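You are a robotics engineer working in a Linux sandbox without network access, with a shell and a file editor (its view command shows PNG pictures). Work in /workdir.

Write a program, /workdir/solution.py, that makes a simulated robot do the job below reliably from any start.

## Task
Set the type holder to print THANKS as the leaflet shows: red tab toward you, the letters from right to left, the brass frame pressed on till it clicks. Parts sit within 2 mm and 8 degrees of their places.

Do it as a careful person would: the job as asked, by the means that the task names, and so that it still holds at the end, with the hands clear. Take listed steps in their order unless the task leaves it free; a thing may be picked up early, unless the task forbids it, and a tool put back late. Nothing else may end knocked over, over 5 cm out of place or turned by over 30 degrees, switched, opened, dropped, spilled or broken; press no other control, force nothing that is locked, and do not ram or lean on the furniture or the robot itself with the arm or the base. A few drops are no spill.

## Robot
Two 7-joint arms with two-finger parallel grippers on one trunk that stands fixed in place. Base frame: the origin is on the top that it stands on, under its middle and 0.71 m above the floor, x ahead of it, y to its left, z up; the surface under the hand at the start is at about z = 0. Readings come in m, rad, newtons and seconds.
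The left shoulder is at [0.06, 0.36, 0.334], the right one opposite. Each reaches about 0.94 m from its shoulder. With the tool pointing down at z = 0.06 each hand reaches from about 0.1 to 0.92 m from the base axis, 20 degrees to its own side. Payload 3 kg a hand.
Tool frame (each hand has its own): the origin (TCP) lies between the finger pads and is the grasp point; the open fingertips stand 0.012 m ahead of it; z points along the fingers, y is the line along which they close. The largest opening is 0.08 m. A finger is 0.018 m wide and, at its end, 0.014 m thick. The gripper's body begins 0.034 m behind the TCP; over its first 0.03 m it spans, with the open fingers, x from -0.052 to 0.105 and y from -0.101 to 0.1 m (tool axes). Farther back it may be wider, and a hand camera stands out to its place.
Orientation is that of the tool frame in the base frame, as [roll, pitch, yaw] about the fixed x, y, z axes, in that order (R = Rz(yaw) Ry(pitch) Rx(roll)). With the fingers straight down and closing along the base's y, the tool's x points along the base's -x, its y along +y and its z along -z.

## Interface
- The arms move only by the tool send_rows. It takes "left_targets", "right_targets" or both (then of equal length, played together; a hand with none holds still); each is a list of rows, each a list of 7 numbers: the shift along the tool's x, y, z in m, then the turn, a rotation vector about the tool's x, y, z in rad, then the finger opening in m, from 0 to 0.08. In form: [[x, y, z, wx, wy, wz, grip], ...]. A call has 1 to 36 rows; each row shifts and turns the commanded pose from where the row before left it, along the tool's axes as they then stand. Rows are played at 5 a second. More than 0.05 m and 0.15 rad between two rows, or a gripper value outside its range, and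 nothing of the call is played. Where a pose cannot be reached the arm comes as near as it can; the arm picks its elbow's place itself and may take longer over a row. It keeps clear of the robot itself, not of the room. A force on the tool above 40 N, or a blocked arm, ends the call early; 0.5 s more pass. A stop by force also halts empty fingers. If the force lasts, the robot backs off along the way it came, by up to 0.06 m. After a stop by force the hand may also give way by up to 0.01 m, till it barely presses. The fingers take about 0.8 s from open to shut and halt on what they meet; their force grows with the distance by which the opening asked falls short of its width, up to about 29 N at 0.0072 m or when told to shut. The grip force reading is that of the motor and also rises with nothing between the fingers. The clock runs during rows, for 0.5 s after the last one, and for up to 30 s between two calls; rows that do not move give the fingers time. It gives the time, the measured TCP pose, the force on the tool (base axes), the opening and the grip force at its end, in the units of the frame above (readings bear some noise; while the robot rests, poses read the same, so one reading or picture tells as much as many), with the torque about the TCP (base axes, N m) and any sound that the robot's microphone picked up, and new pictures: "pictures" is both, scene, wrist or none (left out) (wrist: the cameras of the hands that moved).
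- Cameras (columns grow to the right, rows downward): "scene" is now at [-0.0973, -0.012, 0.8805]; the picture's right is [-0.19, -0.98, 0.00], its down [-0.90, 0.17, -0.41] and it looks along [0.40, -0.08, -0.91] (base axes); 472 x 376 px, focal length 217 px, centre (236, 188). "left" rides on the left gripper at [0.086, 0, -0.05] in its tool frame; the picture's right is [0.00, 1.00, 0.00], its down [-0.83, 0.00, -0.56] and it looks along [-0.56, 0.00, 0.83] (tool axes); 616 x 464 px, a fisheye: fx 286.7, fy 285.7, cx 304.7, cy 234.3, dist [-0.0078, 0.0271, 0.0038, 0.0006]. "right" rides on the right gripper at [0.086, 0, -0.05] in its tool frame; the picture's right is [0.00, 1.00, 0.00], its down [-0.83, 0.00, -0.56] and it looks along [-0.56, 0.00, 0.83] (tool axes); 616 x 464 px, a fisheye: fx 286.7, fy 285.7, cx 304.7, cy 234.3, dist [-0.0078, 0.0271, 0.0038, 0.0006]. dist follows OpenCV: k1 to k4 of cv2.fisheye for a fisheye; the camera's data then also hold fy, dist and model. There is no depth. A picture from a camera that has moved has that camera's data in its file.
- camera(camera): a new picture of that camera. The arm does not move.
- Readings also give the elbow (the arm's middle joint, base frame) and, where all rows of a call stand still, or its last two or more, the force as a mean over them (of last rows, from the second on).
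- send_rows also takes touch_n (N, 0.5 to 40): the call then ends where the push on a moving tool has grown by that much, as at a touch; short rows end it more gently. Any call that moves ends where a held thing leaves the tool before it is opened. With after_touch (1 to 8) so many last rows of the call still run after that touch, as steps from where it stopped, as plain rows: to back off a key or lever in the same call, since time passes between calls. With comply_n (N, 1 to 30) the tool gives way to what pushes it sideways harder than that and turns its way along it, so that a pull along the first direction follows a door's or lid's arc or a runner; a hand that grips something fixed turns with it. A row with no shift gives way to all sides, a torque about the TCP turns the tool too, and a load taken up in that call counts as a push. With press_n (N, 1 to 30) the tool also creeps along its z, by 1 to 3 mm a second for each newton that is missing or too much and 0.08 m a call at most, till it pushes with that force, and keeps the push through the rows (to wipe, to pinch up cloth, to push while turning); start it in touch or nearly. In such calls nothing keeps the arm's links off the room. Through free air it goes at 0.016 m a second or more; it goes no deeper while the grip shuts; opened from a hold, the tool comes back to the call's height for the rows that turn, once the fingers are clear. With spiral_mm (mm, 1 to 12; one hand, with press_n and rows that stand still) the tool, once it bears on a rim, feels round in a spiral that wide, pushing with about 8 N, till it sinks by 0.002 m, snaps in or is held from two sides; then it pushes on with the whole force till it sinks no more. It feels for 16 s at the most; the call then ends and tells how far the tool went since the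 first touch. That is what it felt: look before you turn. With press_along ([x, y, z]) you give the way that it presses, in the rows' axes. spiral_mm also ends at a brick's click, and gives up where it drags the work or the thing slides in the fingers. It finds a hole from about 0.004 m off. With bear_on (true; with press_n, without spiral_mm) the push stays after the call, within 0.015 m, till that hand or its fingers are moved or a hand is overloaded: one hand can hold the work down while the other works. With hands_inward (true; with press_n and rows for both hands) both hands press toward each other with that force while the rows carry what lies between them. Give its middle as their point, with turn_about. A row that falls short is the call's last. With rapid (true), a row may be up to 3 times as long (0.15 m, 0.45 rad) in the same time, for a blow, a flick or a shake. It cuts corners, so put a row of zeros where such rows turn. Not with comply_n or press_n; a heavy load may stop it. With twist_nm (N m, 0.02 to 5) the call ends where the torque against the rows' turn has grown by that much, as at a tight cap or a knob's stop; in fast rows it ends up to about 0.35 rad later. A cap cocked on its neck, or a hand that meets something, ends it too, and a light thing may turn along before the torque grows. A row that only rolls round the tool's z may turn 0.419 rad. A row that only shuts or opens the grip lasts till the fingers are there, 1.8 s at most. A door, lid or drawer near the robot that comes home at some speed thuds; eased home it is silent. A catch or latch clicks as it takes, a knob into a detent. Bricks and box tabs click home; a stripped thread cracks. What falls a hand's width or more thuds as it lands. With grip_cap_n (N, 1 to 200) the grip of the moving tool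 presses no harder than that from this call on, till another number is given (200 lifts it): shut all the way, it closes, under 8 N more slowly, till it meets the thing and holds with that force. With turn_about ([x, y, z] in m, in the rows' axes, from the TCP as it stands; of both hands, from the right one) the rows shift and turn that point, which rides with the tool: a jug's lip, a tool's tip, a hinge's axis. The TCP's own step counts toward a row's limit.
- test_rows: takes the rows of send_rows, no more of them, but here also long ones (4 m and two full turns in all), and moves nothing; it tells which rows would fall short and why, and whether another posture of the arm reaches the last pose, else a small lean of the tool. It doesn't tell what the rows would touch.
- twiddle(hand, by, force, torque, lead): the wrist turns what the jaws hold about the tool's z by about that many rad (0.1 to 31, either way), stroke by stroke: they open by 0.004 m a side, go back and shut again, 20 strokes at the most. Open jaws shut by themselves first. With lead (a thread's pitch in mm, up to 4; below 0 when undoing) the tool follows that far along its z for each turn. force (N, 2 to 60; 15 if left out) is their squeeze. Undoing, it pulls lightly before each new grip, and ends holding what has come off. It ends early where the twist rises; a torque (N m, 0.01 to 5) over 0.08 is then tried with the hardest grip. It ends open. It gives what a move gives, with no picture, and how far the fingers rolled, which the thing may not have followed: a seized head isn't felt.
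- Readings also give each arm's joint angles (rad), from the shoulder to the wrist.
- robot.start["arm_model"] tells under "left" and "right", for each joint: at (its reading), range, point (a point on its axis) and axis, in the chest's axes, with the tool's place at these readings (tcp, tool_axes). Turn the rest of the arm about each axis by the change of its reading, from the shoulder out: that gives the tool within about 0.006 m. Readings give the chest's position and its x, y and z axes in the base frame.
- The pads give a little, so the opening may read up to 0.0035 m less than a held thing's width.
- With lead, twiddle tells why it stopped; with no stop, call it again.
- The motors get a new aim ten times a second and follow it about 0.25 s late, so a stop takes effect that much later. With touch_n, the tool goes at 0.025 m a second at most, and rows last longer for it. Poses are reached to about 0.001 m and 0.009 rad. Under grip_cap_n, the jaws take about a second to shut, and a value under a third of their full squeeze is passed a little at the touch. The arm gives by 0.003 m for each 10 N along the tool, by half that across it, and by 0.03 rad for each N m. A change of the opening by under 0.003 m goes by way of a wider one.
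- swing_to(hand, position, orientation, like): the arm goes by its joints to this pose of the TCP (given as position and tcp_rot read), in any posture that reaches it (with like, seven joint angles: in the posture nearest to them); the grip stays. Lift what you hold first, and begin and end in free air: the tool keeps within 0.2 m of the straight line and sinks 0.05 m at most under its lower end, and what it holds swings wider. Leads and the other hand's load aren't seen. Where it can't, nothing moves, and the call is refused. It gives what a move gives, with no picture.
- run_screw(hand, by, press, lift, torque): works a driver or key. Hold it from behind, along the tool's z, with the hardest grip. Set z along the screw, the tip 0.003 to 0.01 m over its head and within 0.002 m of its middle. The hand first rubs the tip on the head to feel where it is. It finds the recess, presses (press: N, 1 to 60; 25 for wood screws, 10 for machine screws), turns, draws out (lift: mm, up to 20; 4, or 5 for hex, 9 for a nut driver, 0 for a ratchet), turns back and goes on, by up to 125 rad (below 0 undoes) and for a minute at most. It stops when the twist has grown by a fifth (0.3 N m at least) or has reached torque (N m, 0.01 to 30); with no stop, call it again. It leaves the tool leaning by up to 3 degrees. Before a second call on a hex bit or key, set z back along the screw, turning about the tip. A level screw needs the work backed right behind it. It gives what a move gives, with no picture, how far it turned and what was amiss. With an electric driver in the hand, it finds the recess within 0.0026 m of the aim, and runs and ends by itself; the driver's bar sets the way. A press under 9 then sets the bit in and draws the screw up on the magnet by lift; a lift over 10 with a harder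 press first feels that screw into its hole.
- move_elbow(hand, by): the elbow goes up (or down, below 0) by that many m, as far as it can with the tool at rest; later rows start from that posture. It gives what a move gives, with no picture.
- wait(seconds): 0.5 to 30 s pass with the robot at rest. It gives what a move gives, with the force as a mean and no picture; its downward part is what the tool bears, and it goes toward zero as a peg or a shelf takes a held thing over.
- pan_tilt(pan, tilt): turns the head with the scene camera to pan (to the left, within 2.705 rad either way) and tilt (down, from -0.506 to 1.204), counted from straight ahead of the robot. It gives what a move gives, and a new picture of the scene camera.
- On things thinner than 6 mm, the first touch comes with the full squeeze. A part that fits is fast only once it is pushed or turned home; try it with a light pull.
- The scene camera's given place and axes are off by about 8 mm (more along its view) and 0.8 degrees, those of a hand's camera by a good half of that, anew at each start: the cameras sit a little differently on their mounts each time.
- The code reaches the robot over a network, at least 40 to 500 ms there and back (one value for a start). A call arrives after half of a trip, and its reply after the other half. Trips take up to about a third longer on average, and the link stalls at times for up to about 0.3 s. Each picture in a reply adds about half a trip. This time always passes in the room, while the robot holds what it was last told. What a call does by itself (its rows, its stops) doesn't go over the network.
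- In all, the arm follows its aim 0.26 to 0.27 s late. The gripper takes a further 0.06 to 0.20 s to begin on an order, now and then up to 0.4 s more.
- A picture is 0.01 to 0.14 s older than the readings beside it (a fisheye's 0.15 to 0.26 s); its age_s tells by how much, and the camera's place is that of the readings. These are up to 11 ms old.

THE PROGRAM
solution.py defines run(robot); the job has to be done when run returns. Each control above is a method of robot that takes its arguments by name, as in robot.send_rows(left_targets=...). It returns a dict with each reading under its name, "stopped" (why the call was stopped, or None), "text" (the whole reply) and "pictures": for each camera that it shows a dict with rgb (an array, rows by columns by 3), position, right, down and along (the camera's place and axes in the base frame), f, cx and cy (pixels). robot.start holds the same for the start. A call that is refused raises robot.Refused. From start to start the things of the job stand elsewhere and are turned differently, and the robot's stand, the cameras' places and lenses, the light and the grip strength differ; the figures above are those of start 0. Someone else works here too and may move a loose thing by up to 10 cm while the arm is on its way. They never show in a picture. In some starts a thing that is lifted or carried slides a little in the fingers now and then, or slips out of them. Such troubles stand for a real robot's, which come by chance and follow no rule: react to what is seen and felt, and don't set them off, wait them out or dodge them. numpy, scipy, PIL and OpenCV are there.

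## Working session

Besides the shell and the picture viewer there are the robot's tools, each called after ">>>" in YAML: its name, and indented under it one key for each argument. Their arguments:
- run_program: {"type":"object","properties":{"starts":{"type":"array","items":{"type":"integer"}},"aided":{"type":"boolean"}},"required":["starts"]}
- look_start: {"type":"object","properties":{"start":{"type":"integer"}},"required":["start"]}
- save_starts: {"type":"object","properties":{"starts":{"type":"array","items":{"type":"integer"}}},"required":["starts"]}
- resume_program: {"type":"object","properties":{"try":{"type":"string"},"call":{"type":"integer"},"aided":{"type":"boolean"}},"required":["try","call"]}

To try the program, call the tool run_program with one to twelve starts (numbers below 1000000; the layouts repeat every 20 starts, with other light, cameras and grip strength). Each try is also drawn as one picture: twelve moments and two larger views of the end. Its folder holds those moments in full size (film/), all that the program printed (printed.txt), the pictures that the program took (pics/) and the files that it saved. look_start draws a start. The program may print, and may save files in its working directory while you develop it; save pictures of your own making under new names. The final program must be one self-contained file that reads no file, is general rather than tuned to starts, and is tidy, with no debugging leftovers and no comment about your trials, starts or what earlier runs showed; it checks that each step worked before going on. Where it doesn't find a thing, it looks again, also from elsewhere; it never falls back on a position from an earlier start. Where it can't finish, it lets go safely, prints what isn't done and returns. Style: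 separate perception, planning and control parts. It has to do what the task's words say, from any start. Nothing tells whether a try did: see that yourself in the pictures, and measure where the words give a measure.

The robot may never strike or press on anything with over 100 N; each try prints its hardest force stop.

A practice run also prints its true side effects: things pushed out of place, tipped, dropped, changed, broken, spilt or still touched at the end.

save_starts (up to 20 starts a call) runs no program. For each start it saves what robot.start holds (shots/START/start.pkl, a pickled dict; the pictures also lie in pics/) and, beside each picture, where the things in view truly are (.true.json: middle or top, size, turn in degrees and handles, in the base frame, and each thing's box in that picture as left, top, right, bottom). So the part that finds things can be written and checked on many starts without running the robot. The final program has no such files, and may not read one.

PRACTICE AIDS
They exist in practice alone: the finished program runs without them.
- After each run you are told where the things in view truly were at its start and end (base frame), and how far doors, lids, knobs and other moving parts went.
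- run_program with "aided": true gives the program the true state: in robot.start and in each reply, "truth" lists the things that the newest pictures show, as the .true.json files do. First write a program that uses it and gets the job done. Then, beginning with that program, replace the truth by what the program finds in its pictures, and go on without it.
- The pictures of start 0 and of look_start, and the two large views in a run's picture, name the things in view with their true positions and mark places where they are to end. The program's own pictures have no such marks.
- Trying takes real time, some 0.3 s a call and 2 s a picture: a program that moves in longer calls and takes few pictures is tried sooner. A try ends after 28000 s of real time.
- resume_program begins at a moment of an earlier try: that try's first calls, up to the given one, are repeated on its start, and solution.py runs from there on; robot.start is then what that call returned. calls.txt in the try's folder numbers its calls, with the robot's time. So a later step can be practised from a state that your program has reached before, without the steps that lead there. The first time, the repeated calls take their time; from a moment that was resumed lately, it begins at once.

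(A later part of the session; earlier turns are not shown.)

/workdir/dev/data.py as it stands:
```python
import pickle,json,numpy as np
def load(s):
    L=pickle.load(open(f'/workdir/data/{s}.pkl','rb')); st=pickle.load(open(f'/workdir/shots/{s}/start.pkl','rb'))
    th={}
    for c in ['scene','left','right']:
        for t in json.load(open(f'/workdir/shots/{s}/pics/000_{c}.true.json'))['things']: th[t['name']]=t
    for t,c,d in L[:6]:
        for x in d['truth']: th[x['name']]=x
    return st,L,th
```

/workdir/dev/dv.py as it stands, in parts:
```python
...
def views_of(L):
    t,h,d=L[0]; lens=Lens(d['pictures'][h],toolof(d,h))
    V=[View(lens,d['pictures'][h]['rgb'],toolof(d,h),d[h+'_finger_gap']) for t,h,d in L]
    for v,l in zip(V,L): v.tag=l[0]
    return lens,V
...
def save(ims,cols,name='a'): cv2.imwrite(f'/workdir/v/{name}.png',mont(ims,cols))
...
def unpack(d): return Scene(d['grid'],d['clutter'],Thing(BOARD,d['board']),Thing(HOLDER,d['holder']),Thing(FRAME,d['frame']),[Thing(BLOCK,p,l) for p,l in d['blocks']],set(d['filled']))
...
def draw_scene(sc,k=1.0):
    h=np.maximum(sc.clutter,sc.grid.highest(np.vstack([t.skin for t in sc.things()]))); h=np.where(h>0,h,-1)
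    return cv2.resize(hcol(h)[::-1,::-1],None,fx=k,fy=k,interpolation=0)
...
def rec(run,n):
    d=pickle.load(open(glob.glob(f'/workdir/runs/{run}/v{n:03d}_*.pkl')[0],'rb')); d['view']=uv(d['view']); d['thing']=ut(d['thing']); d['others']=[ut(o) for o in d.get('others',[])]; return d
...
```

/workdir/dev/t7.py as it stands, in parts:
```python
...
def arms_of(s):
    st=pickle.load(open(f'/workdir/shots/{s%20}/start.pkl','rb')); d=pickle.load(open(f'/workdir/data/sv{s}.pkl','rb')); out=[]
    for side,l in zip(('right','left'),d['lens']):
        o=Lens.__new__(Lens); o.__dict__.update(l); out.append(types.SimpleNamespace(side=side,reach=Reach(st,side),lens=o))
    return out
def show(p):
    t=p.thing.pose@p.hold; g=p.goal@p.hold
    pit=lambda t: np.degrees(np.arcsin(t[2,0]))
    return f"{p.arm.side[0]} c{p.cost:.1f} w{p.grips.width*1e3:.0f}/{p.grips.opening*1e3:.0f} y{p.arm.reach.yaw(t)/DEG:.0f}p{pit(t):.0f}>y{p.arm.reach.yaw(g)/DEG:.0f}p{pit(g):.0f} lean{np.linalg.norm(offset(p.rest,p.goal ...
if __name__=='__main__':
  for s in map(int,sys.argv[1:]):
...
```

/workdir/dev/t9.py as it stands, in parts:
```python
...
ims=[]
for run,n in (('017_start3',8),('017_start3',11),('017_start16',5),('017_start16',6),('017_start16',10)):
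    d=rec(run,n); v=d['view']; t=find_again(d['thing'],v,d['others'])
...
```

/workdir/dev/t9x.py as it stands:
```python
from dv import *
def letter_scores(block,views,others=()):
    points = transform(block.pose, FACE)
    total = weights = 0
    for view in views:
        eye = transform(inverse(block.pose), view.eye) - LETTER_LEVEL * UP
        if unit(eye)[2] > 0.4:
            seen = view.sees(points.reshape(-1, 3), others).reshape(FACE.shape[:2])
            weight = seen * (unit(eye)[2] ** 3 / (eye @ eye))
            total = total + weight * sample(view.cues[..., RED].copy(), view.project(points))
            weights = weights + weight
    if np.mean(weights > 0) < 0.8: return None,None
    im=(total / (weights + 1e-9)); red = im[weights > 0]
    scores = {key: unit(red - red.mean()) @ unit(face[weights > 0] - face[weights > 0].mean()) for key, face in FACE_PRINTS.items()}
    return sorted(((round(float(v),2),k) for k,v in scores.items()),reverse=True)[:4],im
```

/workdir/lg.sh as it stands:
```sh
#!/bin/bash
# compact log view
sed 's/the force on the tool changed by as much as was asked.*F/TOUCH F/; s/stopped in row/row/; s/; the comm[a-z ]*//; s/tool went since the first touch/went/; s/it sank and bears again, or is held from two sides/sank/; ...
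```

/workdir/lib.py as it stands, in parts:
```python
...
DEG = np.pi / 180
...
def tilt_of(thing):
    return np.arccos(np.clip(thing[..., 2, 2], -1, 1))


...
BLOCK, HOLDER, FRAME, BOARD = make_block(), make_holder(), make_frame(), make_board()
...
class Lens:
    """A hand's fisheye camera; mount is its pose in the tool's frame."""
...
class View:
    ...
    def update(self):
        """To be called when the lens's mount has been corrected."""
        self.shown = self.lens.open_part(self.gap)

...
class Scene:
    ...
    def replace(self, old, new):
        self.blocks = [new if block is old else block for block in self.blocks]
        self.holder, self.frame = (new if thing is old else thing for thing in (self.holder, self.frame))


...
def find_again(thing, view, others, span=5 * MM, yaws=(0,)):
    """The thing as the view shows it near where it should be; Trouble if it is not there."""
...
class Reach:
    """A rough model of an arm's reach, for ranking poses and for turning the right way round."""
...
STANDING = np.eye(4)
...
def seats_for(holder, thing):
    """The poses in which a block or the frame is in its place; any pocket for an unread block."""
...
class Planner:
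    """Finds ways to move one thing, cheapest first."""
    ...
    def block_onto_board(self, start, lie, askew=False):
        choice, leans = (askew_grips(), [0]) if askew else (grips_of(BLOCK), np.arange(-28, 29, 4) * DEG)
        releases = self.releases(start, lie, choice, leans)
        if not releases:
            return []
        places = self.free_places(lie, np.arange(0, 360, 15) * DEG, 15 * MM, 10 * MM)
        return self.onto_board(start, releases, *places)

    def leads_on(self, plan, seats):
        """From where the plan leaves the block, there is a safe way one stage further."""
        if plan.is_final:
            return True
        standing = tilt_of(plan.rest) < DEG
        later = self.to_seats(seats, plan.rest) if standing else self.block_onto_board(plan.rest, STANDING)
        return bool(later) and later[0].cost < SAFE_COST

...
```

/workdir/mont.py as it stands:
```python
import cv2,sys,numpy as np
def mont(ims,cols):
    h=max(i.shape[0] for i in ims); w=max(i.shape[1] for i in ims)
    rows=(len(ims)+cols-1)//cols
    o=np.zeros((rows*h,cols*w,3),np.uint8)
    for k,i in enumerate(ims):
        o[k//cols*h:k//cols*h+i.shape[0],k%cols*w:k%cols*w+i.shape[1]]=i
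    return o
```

```bash
cd /workdir && export OMP_NUM_THREADS=1 && cat > dev/t11.py <<'EOF'
from dv import *
from t9x import letter_scores
for run in sys.argv[1:]:
    line=[]
    for f in sorted(glob.glob(f'/workdir/runs/{run}/v*_again.pkl')):
        n=int(f.split('/')[-1][1:4]); d=rec(run,n)
        if d['thing'].shape is not BLOCK: continue
        if run.endswith('t16') and 12<n<64: continue
        try: t=find_again(d['thing'],d['view'],d['others'],*d['a'],**d['k'])
        except Trouble: continue
        s,_=letter_scores(t,[d['view']],d['others'])
        if s:
            o=next(x for x in s if x[1][0]!=s[0][1][0]) if any(x[1][0]!=s[0][1][0] for x in s) else (0,'-')
            line.append(f"{t.letter}/t{tilt_of(t.pose)/DEG:.0f}:{s[0][1][0]}{s[0][1][1]}={s[0][0]}({o[1][0]}{o[0]})")
        elif tilt_of(t.pose)<.5: line.append(f'{t.letter}:unseen')
    print(run,' '.join(line))
EOF
python dev/t11.py 016_start0 017_start{3,11,12,16}; cat > dev/t12.py <<'EOF'
from dv import *
from t7 import show
import types
def arms_for(f,s):
    st=pickle.load(open(f'/workdir/shots/{s%20}/start.pkl','rb')); d=pickle.load(open(f,'rb')); out=[]
    for side,l in zip(('right','left'),d['lens']):
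        o=Lens.__new__(Lens); o.__dict__.update(l); out.append(types.SimpleNamespace(side=side,reach=Reach(st,side),lens=o))
    return out
if __name__=='__main__':
    sc=unpack(pickle.load(open('/workdir/data/sc_017_start16_sv5.pkl','rb'))); arms=arms_for('/workdir/runs/017_start16/sv5.pkl',16)
    b=next(b for b in sc.blocks if tilt_of(b.pose)>1)
    for n in (9,16,20,30,40):
        d=rec('017_start16',n); t=find_again(d['thing'],d['view'],d['others'],*d['a'],**d['k']); t.letter='H'; sc.replace(b,t); b=t
        pl=Planner(sc,arms,b); seats=seats_for(sc.holder,b)
        P=pl.block_onto_board(b.pose,STANDING); print(n,b.position,[(show(p),pl.leads_on(p,seats)) for p in P[:2]])
        P=pl.block_onto_board(d['thing'].pose,STANDING); print('  planned',d['thing'].position,[(show(p),pl.leads_on(p,seats)) for p in P[:2]])
EOF
python dev/t12.py
```

```text
016_start0 T/t0:T0=0.95(H0.53) None/t93:K2=0.69(T0.59) None/t91:T0=0.95(H0.54) T:unseen T/t0:T0=0.94(H0.52) H/t0:H2=0.94(N0.75) A/t0:A0=0.95(K0.54) N/t0:N2=0.96(H0.76) N/t0:N2=0.96(H0.76) N/t0:N2=0.94(H0.78) K:unseen K/t0:K0=0.96(N0.62) S/t0:S2=0.97(E0.57)
017_start3 T/t0:T0=0.94(H0.5) None/t90:T1=0.66(L0.58) None/t90:H2=0.79(T0.75) H/t90:H2=0.89(N0.71) H/t90:H2=0.91(N0.72) H/t90:H2=0.95(N0.76) H/t0:H2=0.93(N0.71) H/t0:H2=0.95(N0.76) A/t0:A0=0.96(K0.52) N/t0:N2=0.92(H0.78) K/t0:K0=0.95(N0.57) K/t0:K0=0.92(N0.54) K/t0:K0=0.96(N0.63) S/t0:S2=0.97(E0.56)
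017_start11 T/t0:T0=0.95(H0.53) None/t98:N2=0.94(H0.81) None/t90:H2=0.96(N0.78) H/t90:H2=0.95(N0.76) H/t0:H2=0.94(N0.73) H/t0:H2=0.94(N0.75) A/t0:A0=0.95(K0.5) N/t90:N2=0.95(H0.79) None/t91:N2=0.96(H0.79) N/t90:N2=0.95(H0.77) N/t0:N2=0.95(H0.75) N/t0:N2=0.94(H0.8) K/t0:K0=0.95(N0.58) S/t0:S2=0.97(E0.58)
017_start12 None/t103:T2=0.93(H0.57) T:unseen T/t0:T0=0.95(H0.52) H/t0:H2=0.94(N0.75) H/t0:H2=0.95(N0.75) H/t0:H2=0.94(N0.75) A/t0:A0=0.94(T0.49) A/t0:A0=0.96(T0.45) A/t0:A0=0.95(K0.54) N/t0:N2=0.94(H0.8) K/t0:K0=0.96(N0.62) S/t0:S2=0.78(E0.49) S/t0:S2=0.8(E0.52) S/t0:S2=0.96(E0.55)
017_start16 T/t0:T0=0.95(H0.51) None/t90:T1=0.68(L0.57) None/t91:A2=0.97(K0.48) None/t91:H2=0.95(N0.74) H/t90:H2=0.93(N0.75) H/t90:H2=0.94(N0.75) H/t90:H2=0.93(N0.74) None:unseen None/t0:A2=0.95(K0.52) None/t91:H2=0.95(N0.75) None/t0:H2=0.94(N0.73) H/t0:H2=0.95(N0.75) A/t0:A0=0.95(K0.52) N/t0:N2=0.94(H0.81) K/t0:K0=0.94(N0.61) S/t0:S2=0.97(E0.58)
9 [ 0.397 -0.155  0.022] [('l c2.0 w20/32 y-181p46>y-90p-41 lean4 rest0', np.True_), ('l c2.0 w20/32 y-181p46>y-90p-41 lean4 rest0', np.True_)]
  planned [ 0.396 -0.153  0.022] [('l c1.7 w20/32 y-181p46>y-90p-41 lean4 rest0', np.True_), ('l c1.7 w20/32 y-181p46>y-90p-41 lean4 rest0', np.True_)]
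16 [ 0.395 -0.152  0.022] [('l c1.9 w20/32 y-180p36>y-90p-39 lean16 rest0', np.True_), ('l c1.9 w20/32 y-180p36>y-90p-39 lean16 rest0', np.True_)]
  planned [ 0.396 -0.153  0.022] [('l c1.7 w20/32 y-180p46>y-90p-41 lean4 rest0', np.True_), ('l c1.7 w20/32 y-180p46>y-90p-41 lean4 rest0', np.True_)]
20 [ 0.396 -0.153  0.022] [('l c1.8 w20/32 y-89p-20>y-105p54 lean16 rest0', np.True_), ('l c1.9 w20/32 y-89p-20>y-105p54 lean16 rest0', np.True_)]
  planned [ 0.396 -0.153  0.022] [('l c1.8 w20/32 y-89p-20>y-105p54 lean16 rest0', np.True_), ('l c1.9 w20/32 y-89p-20>y-105p54 lean16 rest0', np.True_)]
30 [ 0.396 -0.152  0.022] [('l c1.9 w20/32 y-90p-20>y-105p54 lean16 rest0', np.True_), ('l c2.0 w20/32 y-90p-20>y-105p54 lean16 rest0', np.True_)]
  planned [ 0.396 -0.153  0.022] [('l c1.8 w20/32 y-90p-20>y-105p54 lean16 rest0', np.True_), ('l c1.9 w20/32 y-90p-20>y-105p54 lean16 rest0', np.True_)]
40 [ 0.397 -0.153  0.022] [('l c1.8 w20/32 y-90p-19>y-105p54 lean16 rest0', np.True_), ('l c1.9 w20/32 y-90p-19>y-105p54 lean16 rest0', np.True_)]
  planned [ 0.396 -0.153  0.022] [('l c1.8 w20/32 y-90p-19>y-105p54 lean16 rest0', np.True_), ('l c1.9 w20/32 y-90p-19>y-105p54 lean16 rest0', np.True_)]
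```

```bash
cd /workdir && export OMP_NUM_THREADS=1 && sed -i "s/sc_017_start16_sv5.pkl/sc_017_start16_sv3.pkl/; s/b=next(b for b in sc.blocks if tilt_of(b.pose)>1)/b=next(b for b in sc.blocks if tilt_of(b.pose)>1 and b.position[1]<0)/" dev/t12.py && python dev/t12.py && cat >> dev/t12.py <<'EOF'
    print([(x.letter,x.position) for x in sc.blocks])
    a=draw_scene(sc,1.5); b=draw_scene(unpack(pickle.load(open('/workdir/data/sc_017_start16_sv5.pkl','rb'))),1.5)
    save([a,cv2.resize(b,a.shape[1::-1])],2)
EOF
python dev/t12.py | tail -1
```

```text
9 [ 0.397 -0.155  0.022] [('l c2.0 w20/32 y-181p46>y-165p-33 lean12 rest0', False), ('l c2.0 w20/32 y-181p46>y-165p-33 lean12 rest0', False)]
  planned [ 0.396 -0.153  0.022] [('l c1.7 w20/32 y-181p46>y-165p-33 lean12 rest0', False), ('l c1.7 w20/32 y-181p46>y-165p-33 lean12 rest0', False)]
16 [ 0.395 -0.152  0.022] [('l c1.9 w20/32 y-180p41>y-210p-42 lean8 rest0', False), ('l c1.9 w20/32 y-180p41>y-165p-34 lean16 rest0', False)]
  planned [ 0.396 -0.153  0.022] [('l c1.7 w20/32 y-180p46>y-165p-33 lean12 rest0', False), ('l c1.7 w20/32 y-180p46>y-165p-33 lean12 rest0', False)]
20 [ 0.396 -0.153  0.022] [('l c1.8 w20/32 y-89p-20>y-105p54 lean16 rest0', False), ('l c1.9 w20/32 y-89p-20>y-60p54 lean16 rest0', False)]
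  planned [ 0.396 -0.153  0.022] [('l c1.8 w20/32 y-89p-20>y-105p54 lean16 rest0', False), ('l c1.9 w20/32 y-89p-20>y-60p54 lean16 rest0', False)]
30 [ 0.396 -0.152  0.022] [('l c1.9 w20/32 y-90p-20>y-105p54 lean16 rest0', False), ('l c1.9 w20/32 y-90p-20>y-60p54 lean16 rest0', False)]
  planned [ 0.396 -0.153  0.022] [('l c1.8 w20/32 y-90p-20>y-105p54 lean16 rest0', False), ('l c1.9 w20/32 y-90p-20>y-60p54 lean16 rest0', False)]
40 [ 0.397 -0.153  0.022] [('l c1.8 w20/32 y-90p-19>y-105p54 lean16 rest0', False), ('l c1.8 w20/32 y-90p-19>y-60p54 lean16 rest0', False)]
  planned [ 0.396 -0.153  0.022] [('l c1.8 w20/32 y-90p-19>y-105p54 lean16 rest0', False), ('l c1.9 w20/32 y-90p-19>y-60p54 lean16 rest0', False)]
[('H', array([ 0.397, -0.153,  0.022])), (None, array([0.374, 0.142, 0.01 ])), ('E', array([ 0.316, -0.021,  0.024])), ('N', array([ 0.489, -0.146,  0.012])), ('K', array([ 0.473, -0.105,  0.012])), ('S', array([0.262, 0.056, 0.024])), ('L', array([ 0.381, -0.079,  0.024]))]
```

View /workdir/v/a.png

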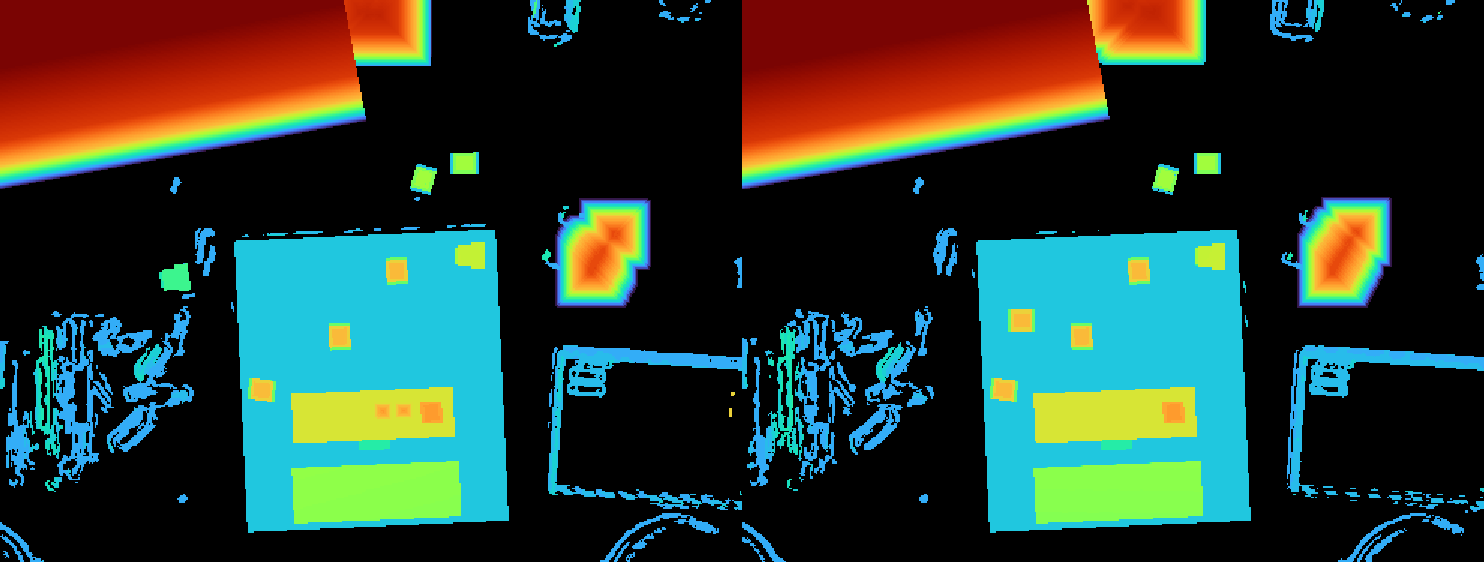

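```bash
cd /workdir && export OMP_NUM_THREADS=1 && python - <<'EOF'
import sys; sys.path[:0]=['dev']
from dv import *
ims=[]
for s in range(20):
    st=pickle.load(open(f'shots/{s}/start.pkl','rb')); im=st['pictures']['scene']['rgb'][...,::-1].copy()
    cv2.putText(im,str(s),(5,20),0,.7,(0,255,255),2); ims.append(cv2.resize(im,None,fx=.8,fy=.8,interpolation=cv2.INTER_AREA))
save(ims,5)
EOF
./lg.sh 017_start11 230 | grep -vE "pressed|pocket|went|TOUCH" | cut -c1-200 | head -70
```

```text
[54 82s] SCENE filled set() holder [249.9,9.9,34.0] -90.0 frame [172.8,9.9,26.6] None@371,159,16t97 None@196,-165,15t180 E@330,40,24t0 A@353,-13,24t0 K@292,-145,12t0 S@341,-80,24t0 L@393,-20,24t0 T@47
[56 82s] PLAN block T tilt0 left c0.6 w20/32 y-115p-0>y0p0 SEAT
[58 118s]   v1 again block 0.86 [0.2,0.6,0] [0,0,-0.2] truth letter t [-0.2,-0.3,0] tilt 0
[65 130s]   v2 held 0.95 [-0.2,0,-0.1] [0,0.3,0] gap 19.4 truth letter t [0.3,0.4,0.3] tilt 1
[65 130s]   v3 again holder 0.98 [-0.1,0.2,0] [0,0,0] truth type hol [5.1,0,0] tilt 0
[74 144s]   v4 again holder 0.98 [-0.3,-1.0,0] [0,0,-0.7] truth type hol [5.2,0.3,-0.1] tilt 0
[80 157s]   v5 again block 0.87 [-0.3,0.5,0.3] [-0.4,0.3,0.1] truth letter n [-0.9,0,0.3] tilt 97
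[82 157s]   test: right hand would fall short: row 3,4,5,6,7 (row 3: joint 3,6 at its end (1 is at the shoulder); short by 0.002 m and 0.07 rad; another posture of the arm reaches the
[85 171s]   test: left hand would fall short: row 4,5,6 (row 4: the arm would meet the other arm; short by 0.043 m and 0.105 rad; no clear posture reaches the last pose from here; it doe
[87 171s] PLAN block None tilt180 left c1.4 w26/38 y-187p45>y-195p-29 lean16 rest90 at [404.9,-79.7]
[89 179s]   v6 again block 0.76 [0.2,0.2,0] [-0.6,0.9,0.8] truth letter h [-0.3,-0.7,-0.6] tilt 180
[101 196s]   v7 again block 0.72 [0,1.0,-2.3] [0.6,0.8,-0.1] truth letter h [-1.5,1.2,-0.3] tilt 90
[107 211s]   v8 again block 0.83 [0.1,-0.8,-2.4] [-0.2,-0.6,-0.1] truth letter h [0.6,-0.2,-0.3] tilt 90
[109 211s] PLAN block H tilt90 right c2.1 w20/32 y-15p-15>y105p55 lean20 rest0 at [314.8,85.2]
[111 214s]   v9 again block 0.97 [0,-0.2,1.0] [-0.4,0.2,0.2] truth letter h [-0.3,0.2,-0.3] tilt 90
[125 234s]   v10 again block 0.88 [-6.0,0.7,0] [0,0,-0.4] truth letter h [-0.1,0.3,-0.2] tilt 0
[127 234s] PLAN block H tilt0 right c0.6 w20/32 y105p0>y89p0 SEAT
[129 238s]   v11 again block 0.91 [0.5,0,0] [0,0,0.6] truth letter h [0.1,-0.2,-0.2] tilt 0
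[136 247s]   v12 held 0.96 [0.1,-0.3,-0.9] [0,-0.5,0] gap 19.3 truth letter h [0.3,0.2,0.4] tilt 0
[136 247s]   v13 again holder 0.87 [0.2,0.1,0] [0,0,0.1] truth type hol [5.3,0.1,-0.1] tilt 0
[145 263s]   v14 again holder 0.91 [-0.8,0.4,0] [0,0,0.3] truth type hol [4.7,0.9,0] tilt 0
[150 274s] PLAN block A tilt0 left c0.6 w20/32 y-201p0>y-90p0 SEAT
[152 282s]   v15 again block 0.86 [0,0.1,0] [0,0,0.3] truth letter a [0.1,-0.1,0] tilt 0
[160 294s]   v16 held 0.91 [-1.9,0,0] [0,-0.2,0] gap 19.5 truth letter a [0.2,-1.2,-0.7] tilt 0
[160 294s]   v17 again holder 0.96 [0.9,-0.3,0] [0,0,-0.1] truth type hol [4.4,0,-0.1] tilt 0
[169 310s]   v18 again holder 0.91 [-0.2,0.3,0] [0,0,0] truth type hol [4.7,0.3,-0.1] tilt 0
[174 322s] PLAN block N tilt98 right c2.6 w28/33 y49p-3>y-15p30 lean0 rest90 at [404.9,-94.7]
[176 329s]   v19 again block 0.82 [0.8,-1.0,-1.0] [0.4,0.6,-2.7] truth letter n [0.7,0.3,0.2] tilt 97
[189 347s]   v20 again block 0.85 [0,3.3,0.3] [0,-0.1,-0.2] truth letter n [0.4,-0.6,-0.3] tilt 90
[193 353s]   test: left hand would fall short: row 5,6,7 (row 5: joint 5 at its end (1 is at the shoulder); short by 0.006 m and 0.052 rad; no clear posture reaches the last pose from her
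[194 353s]   test: left hand would fall short: row 5 (row 5: the arm would meet the robot's body; short by 0.014 m and 0.0 rad; no clear posture reaches the last pose from here; it does wit
[195 353s] PLAN block N tilt90 left c1.9 w20/32 y-105p-20>y-90p58 lean12 rest0 at [224.9,-94.8]
[197 358s]   v21 again block 0.92 [0,0.5,-0.6] [0.3,0.3,0.1] truth letter n [-0.3,-1.0,-0.3] tilt 90
[204 370s]   >> left hand out of reach,approached as far as the arm can: row 13 (row 13: the arm would meet the other arm; short by 0.008 m  F [[0.5,-0.1,-0.4]]
[204 370s] TROUBLE the left hand did not get there (out of reach)
[239 430s] SCENE filled {0,1,2} holder [249.5,10.2,33.8] -90.4 frame [172.9,9.8,26.3] T@399,-94,22t88 E@330,40,24t0 L@393,-20,24t0 S@341,-80,24t0 K@292,-145,12t0
[239 430s] TROUBLE the N is not to be seen
[265 492s] SCENE filled {0,1,2} holder [249.5,10.4,33.7] -90.4 frame [172.8,9.9,26.1] None@398,-94,22t92 E@330,40,24t0 S@341,-80,24t0 K@292,-145,12t0 L@393,-20,24t0
[268 521s]   v22 again block 0.80 [0.1,-0.2,-0.6] [0.2,-0.7,-1.2] truth letter n [-0.1,-1.0,0] tilt 90
[270 521s]   test: left hand would fall short: row 3 (row 3: the arm would meet the robot's body; short by 0.015 m and 0.0 rad; another posture of the arm reaches the last pose)
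[271 521s]   test: left hand would fall short: row 2 (row 2: the arm would meet the other arm; short by 0.015 m and 0.122 rad; another posture of the arm reaches the last pose)
[272 521s]   test: left hand would fall short: row 2,3,4 (row 2: the arm would meet the robot's body; short by 0.058 m and 0.367 rad; no clear posture reaches the last pose from here; it 
[273 521s]   test: left hand would fall short: row 2 (row 2: the arm would meet the other arm; short by 0.007 m and 0.07 rad; another posture of the arm reaches the last pose)
[274 521s] PLAN block N tilt91 left c2.1 w20/32 y-104p-21>y-210p58 lean12 rest0 at [329.3,100.2]
[276 524s]   v23 again block 0.94 [0,0.3,0.5] [0.3,-0.8,-0.6] truth letter n [-0.2,-0.5,0] tilt 90
[288 544s]   v24 again block 0.71 [-3.3,-0.2,0] [0,0,0] truth letter n [0.3,0.6,-0.1] tilt 0
[290 550s]   >> left hand out of reach,approached as far as the arm can: row 4 (row 4: joint 5,6 at its end (1 is at the shoulder); short b F [[0.5,0.6,-0.9]]
[293 554s] PLAN block N tilt0 right c0.6 w20/32 y150p0>y90p0 SEAT
[295 560s]   v25 again block 0.88 [0.1,0.3,0] [0,0,0.5] truth letter n [0.6,0.8,-0.1] tilt 0
[301 569s]   v26 held 0.90 [0.2,-0.2,-0.5] [0,-0.6,0] gap 19.1 truth letter n [-0.4,0.5,0.5] tilt 1
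[301 569s]   v27 again holder 0.81 [0,0.2,0] [0,0,-0.3] truth type hol [4.7,0.4,-0.3] tilt 0
[310 580s]   v28 again holder 0.85 [0,0.3,0] [0,0,0.5] truth type hol [5.0,-0.6,-0.3] tilt 0
[314 586s] PLAN block K tilt0 left c0.7 w20/32 y-63p-0>y-90p0 SEAT
[316 592s]   v29 again block 0.92 [-0.2,-0.3,0] [0,0,-0.3] truth letter k [0,-0.1,0] tilt 0
[323 601s]   v30 held 0.95 [0.2,0.1,-0.6] [0,-0.7,0] gap 19.4 truth letter k [0.6,-0.6,-0.1] tilt 1
[323 601s]   v31 again holder 0.95 [0.4,-0.2,0] [0,0,0] truth type hol [4.7,-1.0,-0.3] tilt 0
[332 617s]   v32 again holder 0.84 [-1.0,-0.3,0] [0,0,-0.2] truth type hol [5.4,0,-0.3] tilt 0
[336 622s] PLAN block S tilt0 right c0.6 w20/32 y179p0>y90p-0 SEAT
[338 629s]   v33 again block 0.84 [-0.4,0.5,0] [0,0,-0.8] truth letter s [-0.1,0.4,0] tilt 0
[345 640s]   v34 held 0.98 [0.2,-0.3,-0.4] [-0.1,-0.3,0] gap 19.3 truth letter s [0.1,-0.1,0.5] tilt 0
[345 640s]   v35 again holder 0.80 [0.2,0.4,0] [0,0,0.2] truth type hol [5.8,-0.2,-0.3] tilt 0
[354 655s]   v36 again holder 0.87 [-0.2,0.1,0] [0,0,-0.1] truth type hol [4.9,0,-0.3] tilt 0
[356 655s] PLAN frame None tilt1 right c1.3 w54/66 y90p-0>y90p-0 SEAT
[358 658s]   v37 again frame 0.85 [0.5,-0.3,0] [0,0,0.2] truth brass fr [0.2,0.4,-0.8] tilt 0
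[366 666s]   v38 held 0.83 [0.5,-0.2,-0.9] [-0.1,-0.2,0] gap 53.8 truth brass fr [0.1,-0.1,0.3] tilt 1
[366 666s]   v39 again holder 0.86 [-0.5,0,0] [0,0,0.1] truth type hol [5.0,0.5,-0.3] tilt 0
[372 675s]   v40 again frame 0.87 [0.3,0.3,0] [0,0,0.1] truth brass fr [0.7,0.8,-0.8] tilt 0
[372 675s]   frame_is_on False [-0.3,-0.4,0.9] [-0.9,2.7,-179.9]
[372 675s] TROUBLE the frame does not sit on the holder
[401 721s] SCENE filled {0,1,2,3,4,5} holder [249.1,11.3,34.0] -90.3 frame [249.1,11.3,36.2] E@330,40,24t0 L@393,-20,24t0
```

View /workdir/v/a.png

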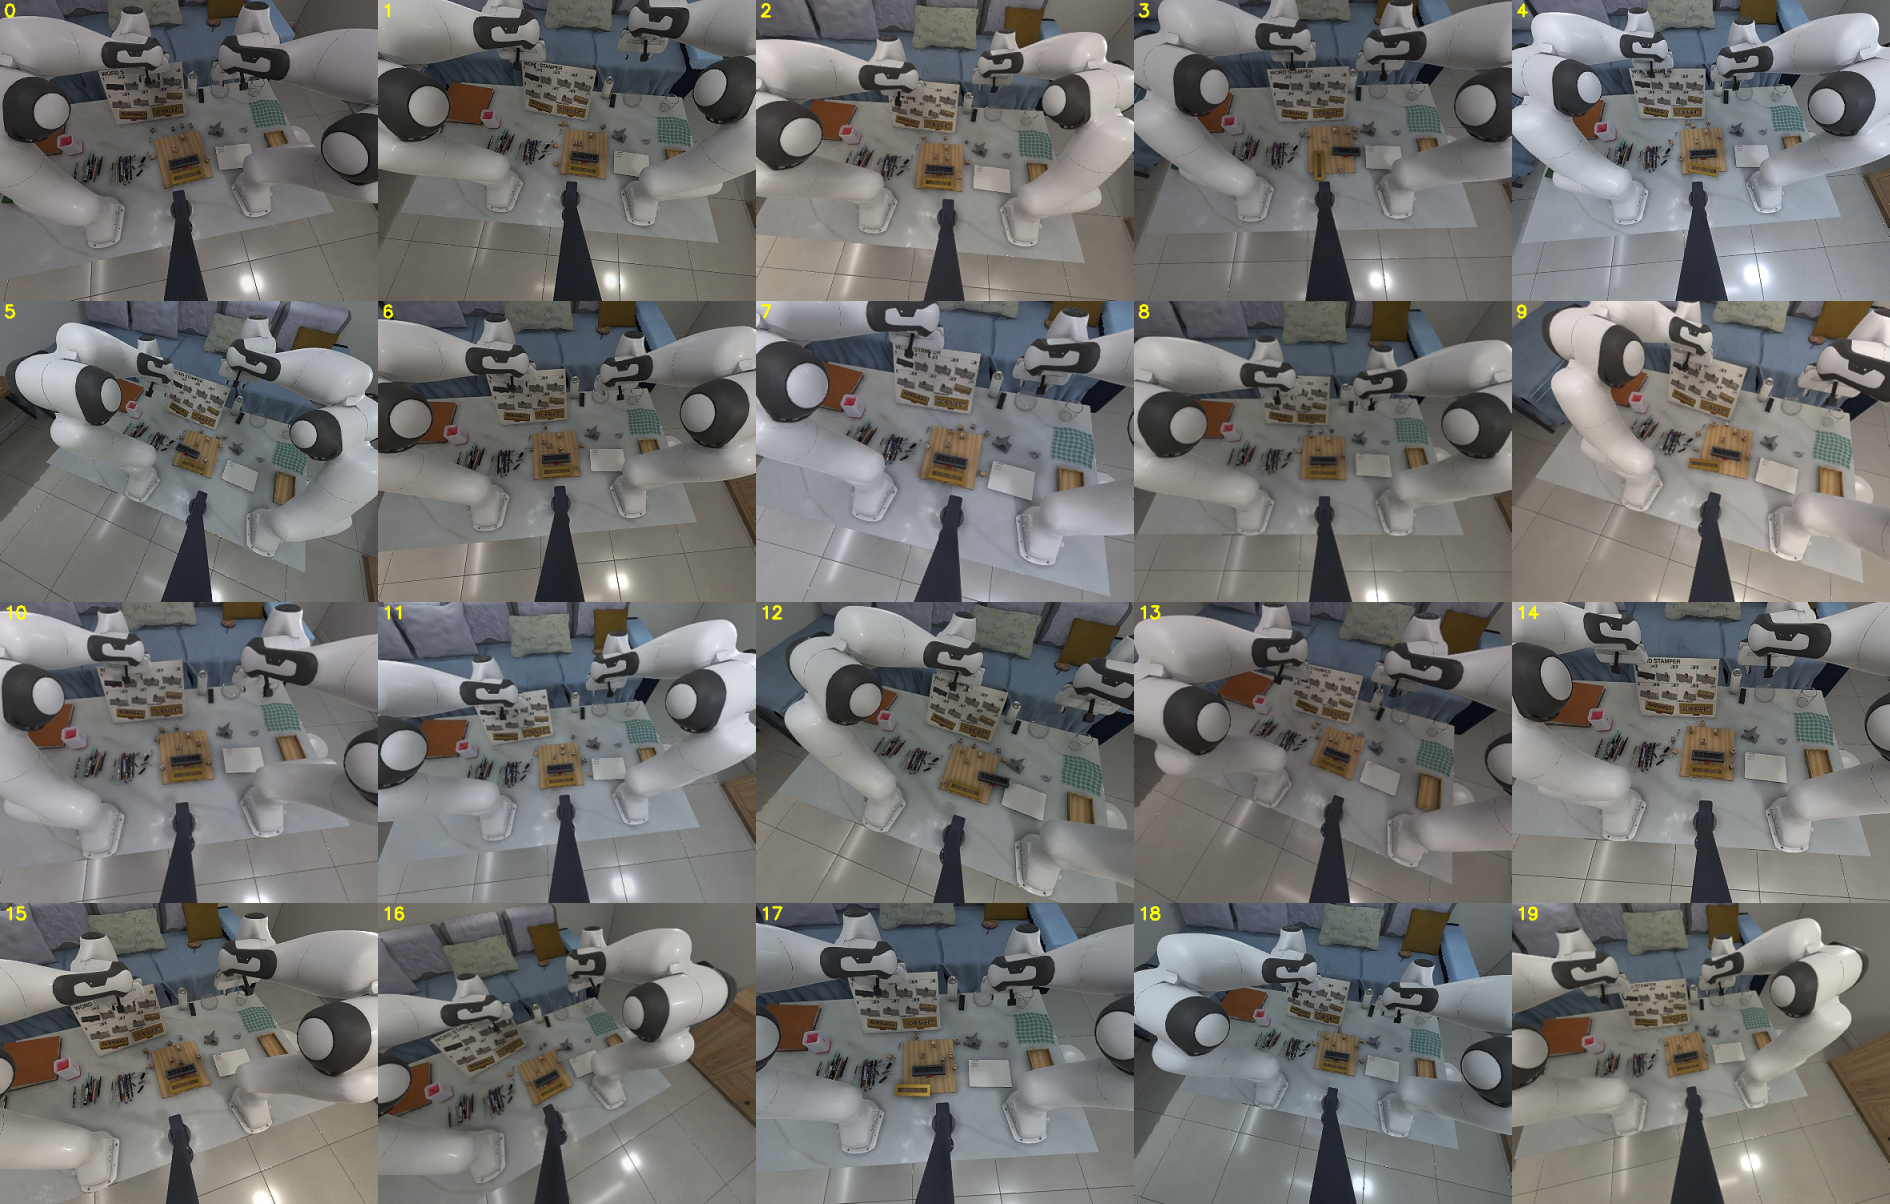

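```bash
cd /workdir && sed -n '328,338p' runs/017_start3/calls.txt | cut -c1-330; ls runs/017_start3/pics | wc -l; ./lg.sh 017_start3 220 | sed -n '/286 617s/,/364 797s/p'; ./lg.sh 017_start12 160 | grep -E "SCENE|PLAN|TROUBLE|END|frame_is";  ./lg.sh 016_start0 160 | grep -E "SCENE|PLAN|TROUBLE|END|frame_is"
```

```text
328 727.6 s send_rows
329 729.7 s send_rows
330 731.2 s send_rows
331 733.3 s send_rows
332 734.5 s send_rows
333 736.2 s send_rows
334 737.7 s send_rows
335 739.2 s send_rows
336 740.8 s send_rows
337 743.2 s send_rows
338 747.9 s send_rows
192
[286 617s] PLAN block K tilt0 left c0.6 w20/32 y-183p-0>y-89p0 SEAT
[288 623s]   v28 again block 0.78 [0,0.6,0] [0,0,0] truth letter k [-0.3,0.1,0] tilt 0
[294 634s]   >> row 13 (left hand): the held thing left the toolF [[-0.3,-0.3,0.1]]
[294 634s] TROUBLE the left hand did not get there (row 13 (left hand): the held thing left the tool)
[325 694s] SCENE filled {0,1,2,3} holder [257.3,-96.6,33.8] -89.2 frame [182.7,25.3,26.6] K@334,-114,24t0 E@330,-11,24t0 L@393,-71,24t0 S@363,85,24t0
[327 694s] PLAN block K tilt0 left c0.6 w20/32 y-149p-0>y-89p0 SEAT
[329 730s]   v29 again block 0.78 [0.2,0,0] [0,0,0.2] truth letter k [-0.1,-0.4,0] tilt 0
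[334 738s] TROUBLE the block is not held as it should be
[364 797s] SCENE filled {0,1,2,3} holder [257.3,-96.6,33.9] -89.3 frame [182.7,25.5,26.6] K@333,-112,24t0 E@330,-11,24t0 L@393,-71,24t0 S@363,85,24t0
[54 84s] SCENE filled set() holder [324.9,-117.1,34.2] -87.0 frame [222.9,10.1,27.0] None@463,-154,13t102 H@518,-115,12t0 A@511,114,12t0 S@501,27,12t0 E@380,40,
[56 84s] PLAN holder None tilt0 left c2.8 w48/60 y-87p0>y-90p0 lean0 rest0 at [316.5,-43.7]
[80 144s] PLAN block T tilt103 left c0.0 w20/32 y-101p-2>y-195p-2 lean0 rest103 at [439.5,-94.7]
[98 178s] PLAN block T tilt104 right c1.6 w20/32 y165p44>y195p-32 lean28 rest0 at [394.5,-94.7]
[119 215s] PLAN block T tilt0 left c0.6 w20/32 y-165p-0>y0p0 SEAT
[143 258s] PLAN block H tilt0 right c0.0 w20/32 y22p-0>y90p0 lean0 rest0 at [454.5,-94.7]
[158 280s] PLAN block H tilt0 right c0.6 w20/32 y180p0>y90p-0 SEAT
[180 320s] PLAN block A tilt0 left c0.0 w20/32 y-18p-5>y-90p-5 lean0 rest0 at [454.5,-94.7]
[199 348s] PLAN block A tilt0 right c0.6 w20/32 y180p-0>y90p-0 SEAT
[217 380s] PLAN block N tilt0 right c0.6 w20/32 y171p0>y90p-0 SEAT
[236 410s] PLAN block K tilt0 right c0.6 w20/32 y-5p-0>y90p-0 SEAT
[259 448s] PLAN block S tilt0 left c0.6 w20/32 y-31p-15>y-90p-15 lean0 rest0 at [454.5,-94.7]
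[261 453s] TROUBLE the block is not where it was
[289 498s] SCENE filled {0,1,2,3,4} holder [315.5,-43.2,33.5] -90.2 frame [222.8,10.0,26.9] E@380,40,24t0 S@509,82,12t0 L@443,-20,24t0
[291 498s] PLAN block S tilt0 left c0.2 w20/32 y-30p-20>y-180p-20 lean0 rest0 at [424.1,-95.2]
[308 557s] PLAN block S tilt0 right c0.6 w20/32 y91p-0>y90p0 SEAT
[329 587s] PLAN frame None tilt1 right c0.9 w54/66 y90p-0>y90p0 SEAT
[348 614s]   frame_is_on True [0.2,1.0,1.1] [0.1,0.8,-179.8]
[348 614s]   frame_is_on True [0.2,1.0,1.1] [0.1,0.8,-179.8]
[350 619s] END real 673 s
[54 80s] SCENE filled set() holder [235.2,-52.2,33.9] -86.0 frame [158.2,-57.5,26.5] [(None,[298,110,11],94),('N',[468,-80,12],0),('A',[457,-25,12],0),('S',[460
[56 80s] PLAN block T tilt0 left c0.8 w20/32 y44p-5>y-86p-5 SEAT
[58 106s] TROUBLE the block is not where it was
[86 151s] SCENE filled set() holder [235.2,-52.1,33.9] -86.1 frame [158.3,-57.4,26.5] [(None,[298,111,10],93),('E',[313,-17,24],0),('N',[468,-80,12],0),('S',[46
[88 151s] PLAN block T tilt0 left c0.6 w20/32 y-45p0>y-176p0 SEAT
[99 194s] TROUBLE the left hand was stopped: row 1 (left hand): the held thing left the tool
[130 243s] SCENE filled set() holder [235.0,-52.1,33.8] -86.0 frame [158.0,-57.4,26.4] [(None,[298,111,9],92),(None,[239,-123,44],90),('E',[313,-17,24],0),('N',
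[142 292s] PLAN block T tilt91 left c0.7 w26/38 y-125p1>y-180p-0 lean0 rest90 at [396.4,-146.4]
[160 331s] PLAN block T tilt89 left c1.4 w20/32 y-181p44>y-90p-41 lean4 rest0 at [383.0,48.1]
[174 352s] PLAN block T tilt0 left c0.6 w20/32 y-181p-0>y-176p0 SEAT
[195 379s] PLAN block H tilt0 left c0.6 w20/32 y-130p-0>y-86p0 SEAT
[215 408s] PLAN block A tilt0 left c1.6 w20/32 y-87p-5>y-86p-5 SEAT
[235 439s] PLAN block N tilt0 left c0.1 w20/32 y17p-0>y-90p0 lean0 rest0 at [396.4,-146.4]
[251 465s] PLAN block N tilt0 left c0.6 w20/32 y1p-0>y-86p0 SEAT
[269 494s] PLAN block K tilt93 left c2.3 w26/38 y-90p38>y-90p-35 lean20 rest0 at [383.0,48.1]
[284 514s] PLAN block K tilt0 left c2.2 w20/32 y-90p0>y-266p-0 SEAT
[307 558s] PLAN block S tilt0 right c2.1 w20/32 y101p20>y94p20 SEAT
[324 589s] TROUBLE the holder is not where it was
[352 633s] SCENE filled {0,1,2,3,4,5} holder [234.4,-48.7,34.0] -85.5 frame [158.0,-56.6,26.2] [('E',[313,-16,24],0),('L',[380,-71,24],0),(None,[201,-106,26],98
[354 633s] PLAN frame None tilt1 left c1.8 w54/66 y-86p0>y-85p0 SEAT
[371 679s] END real 650 s
```

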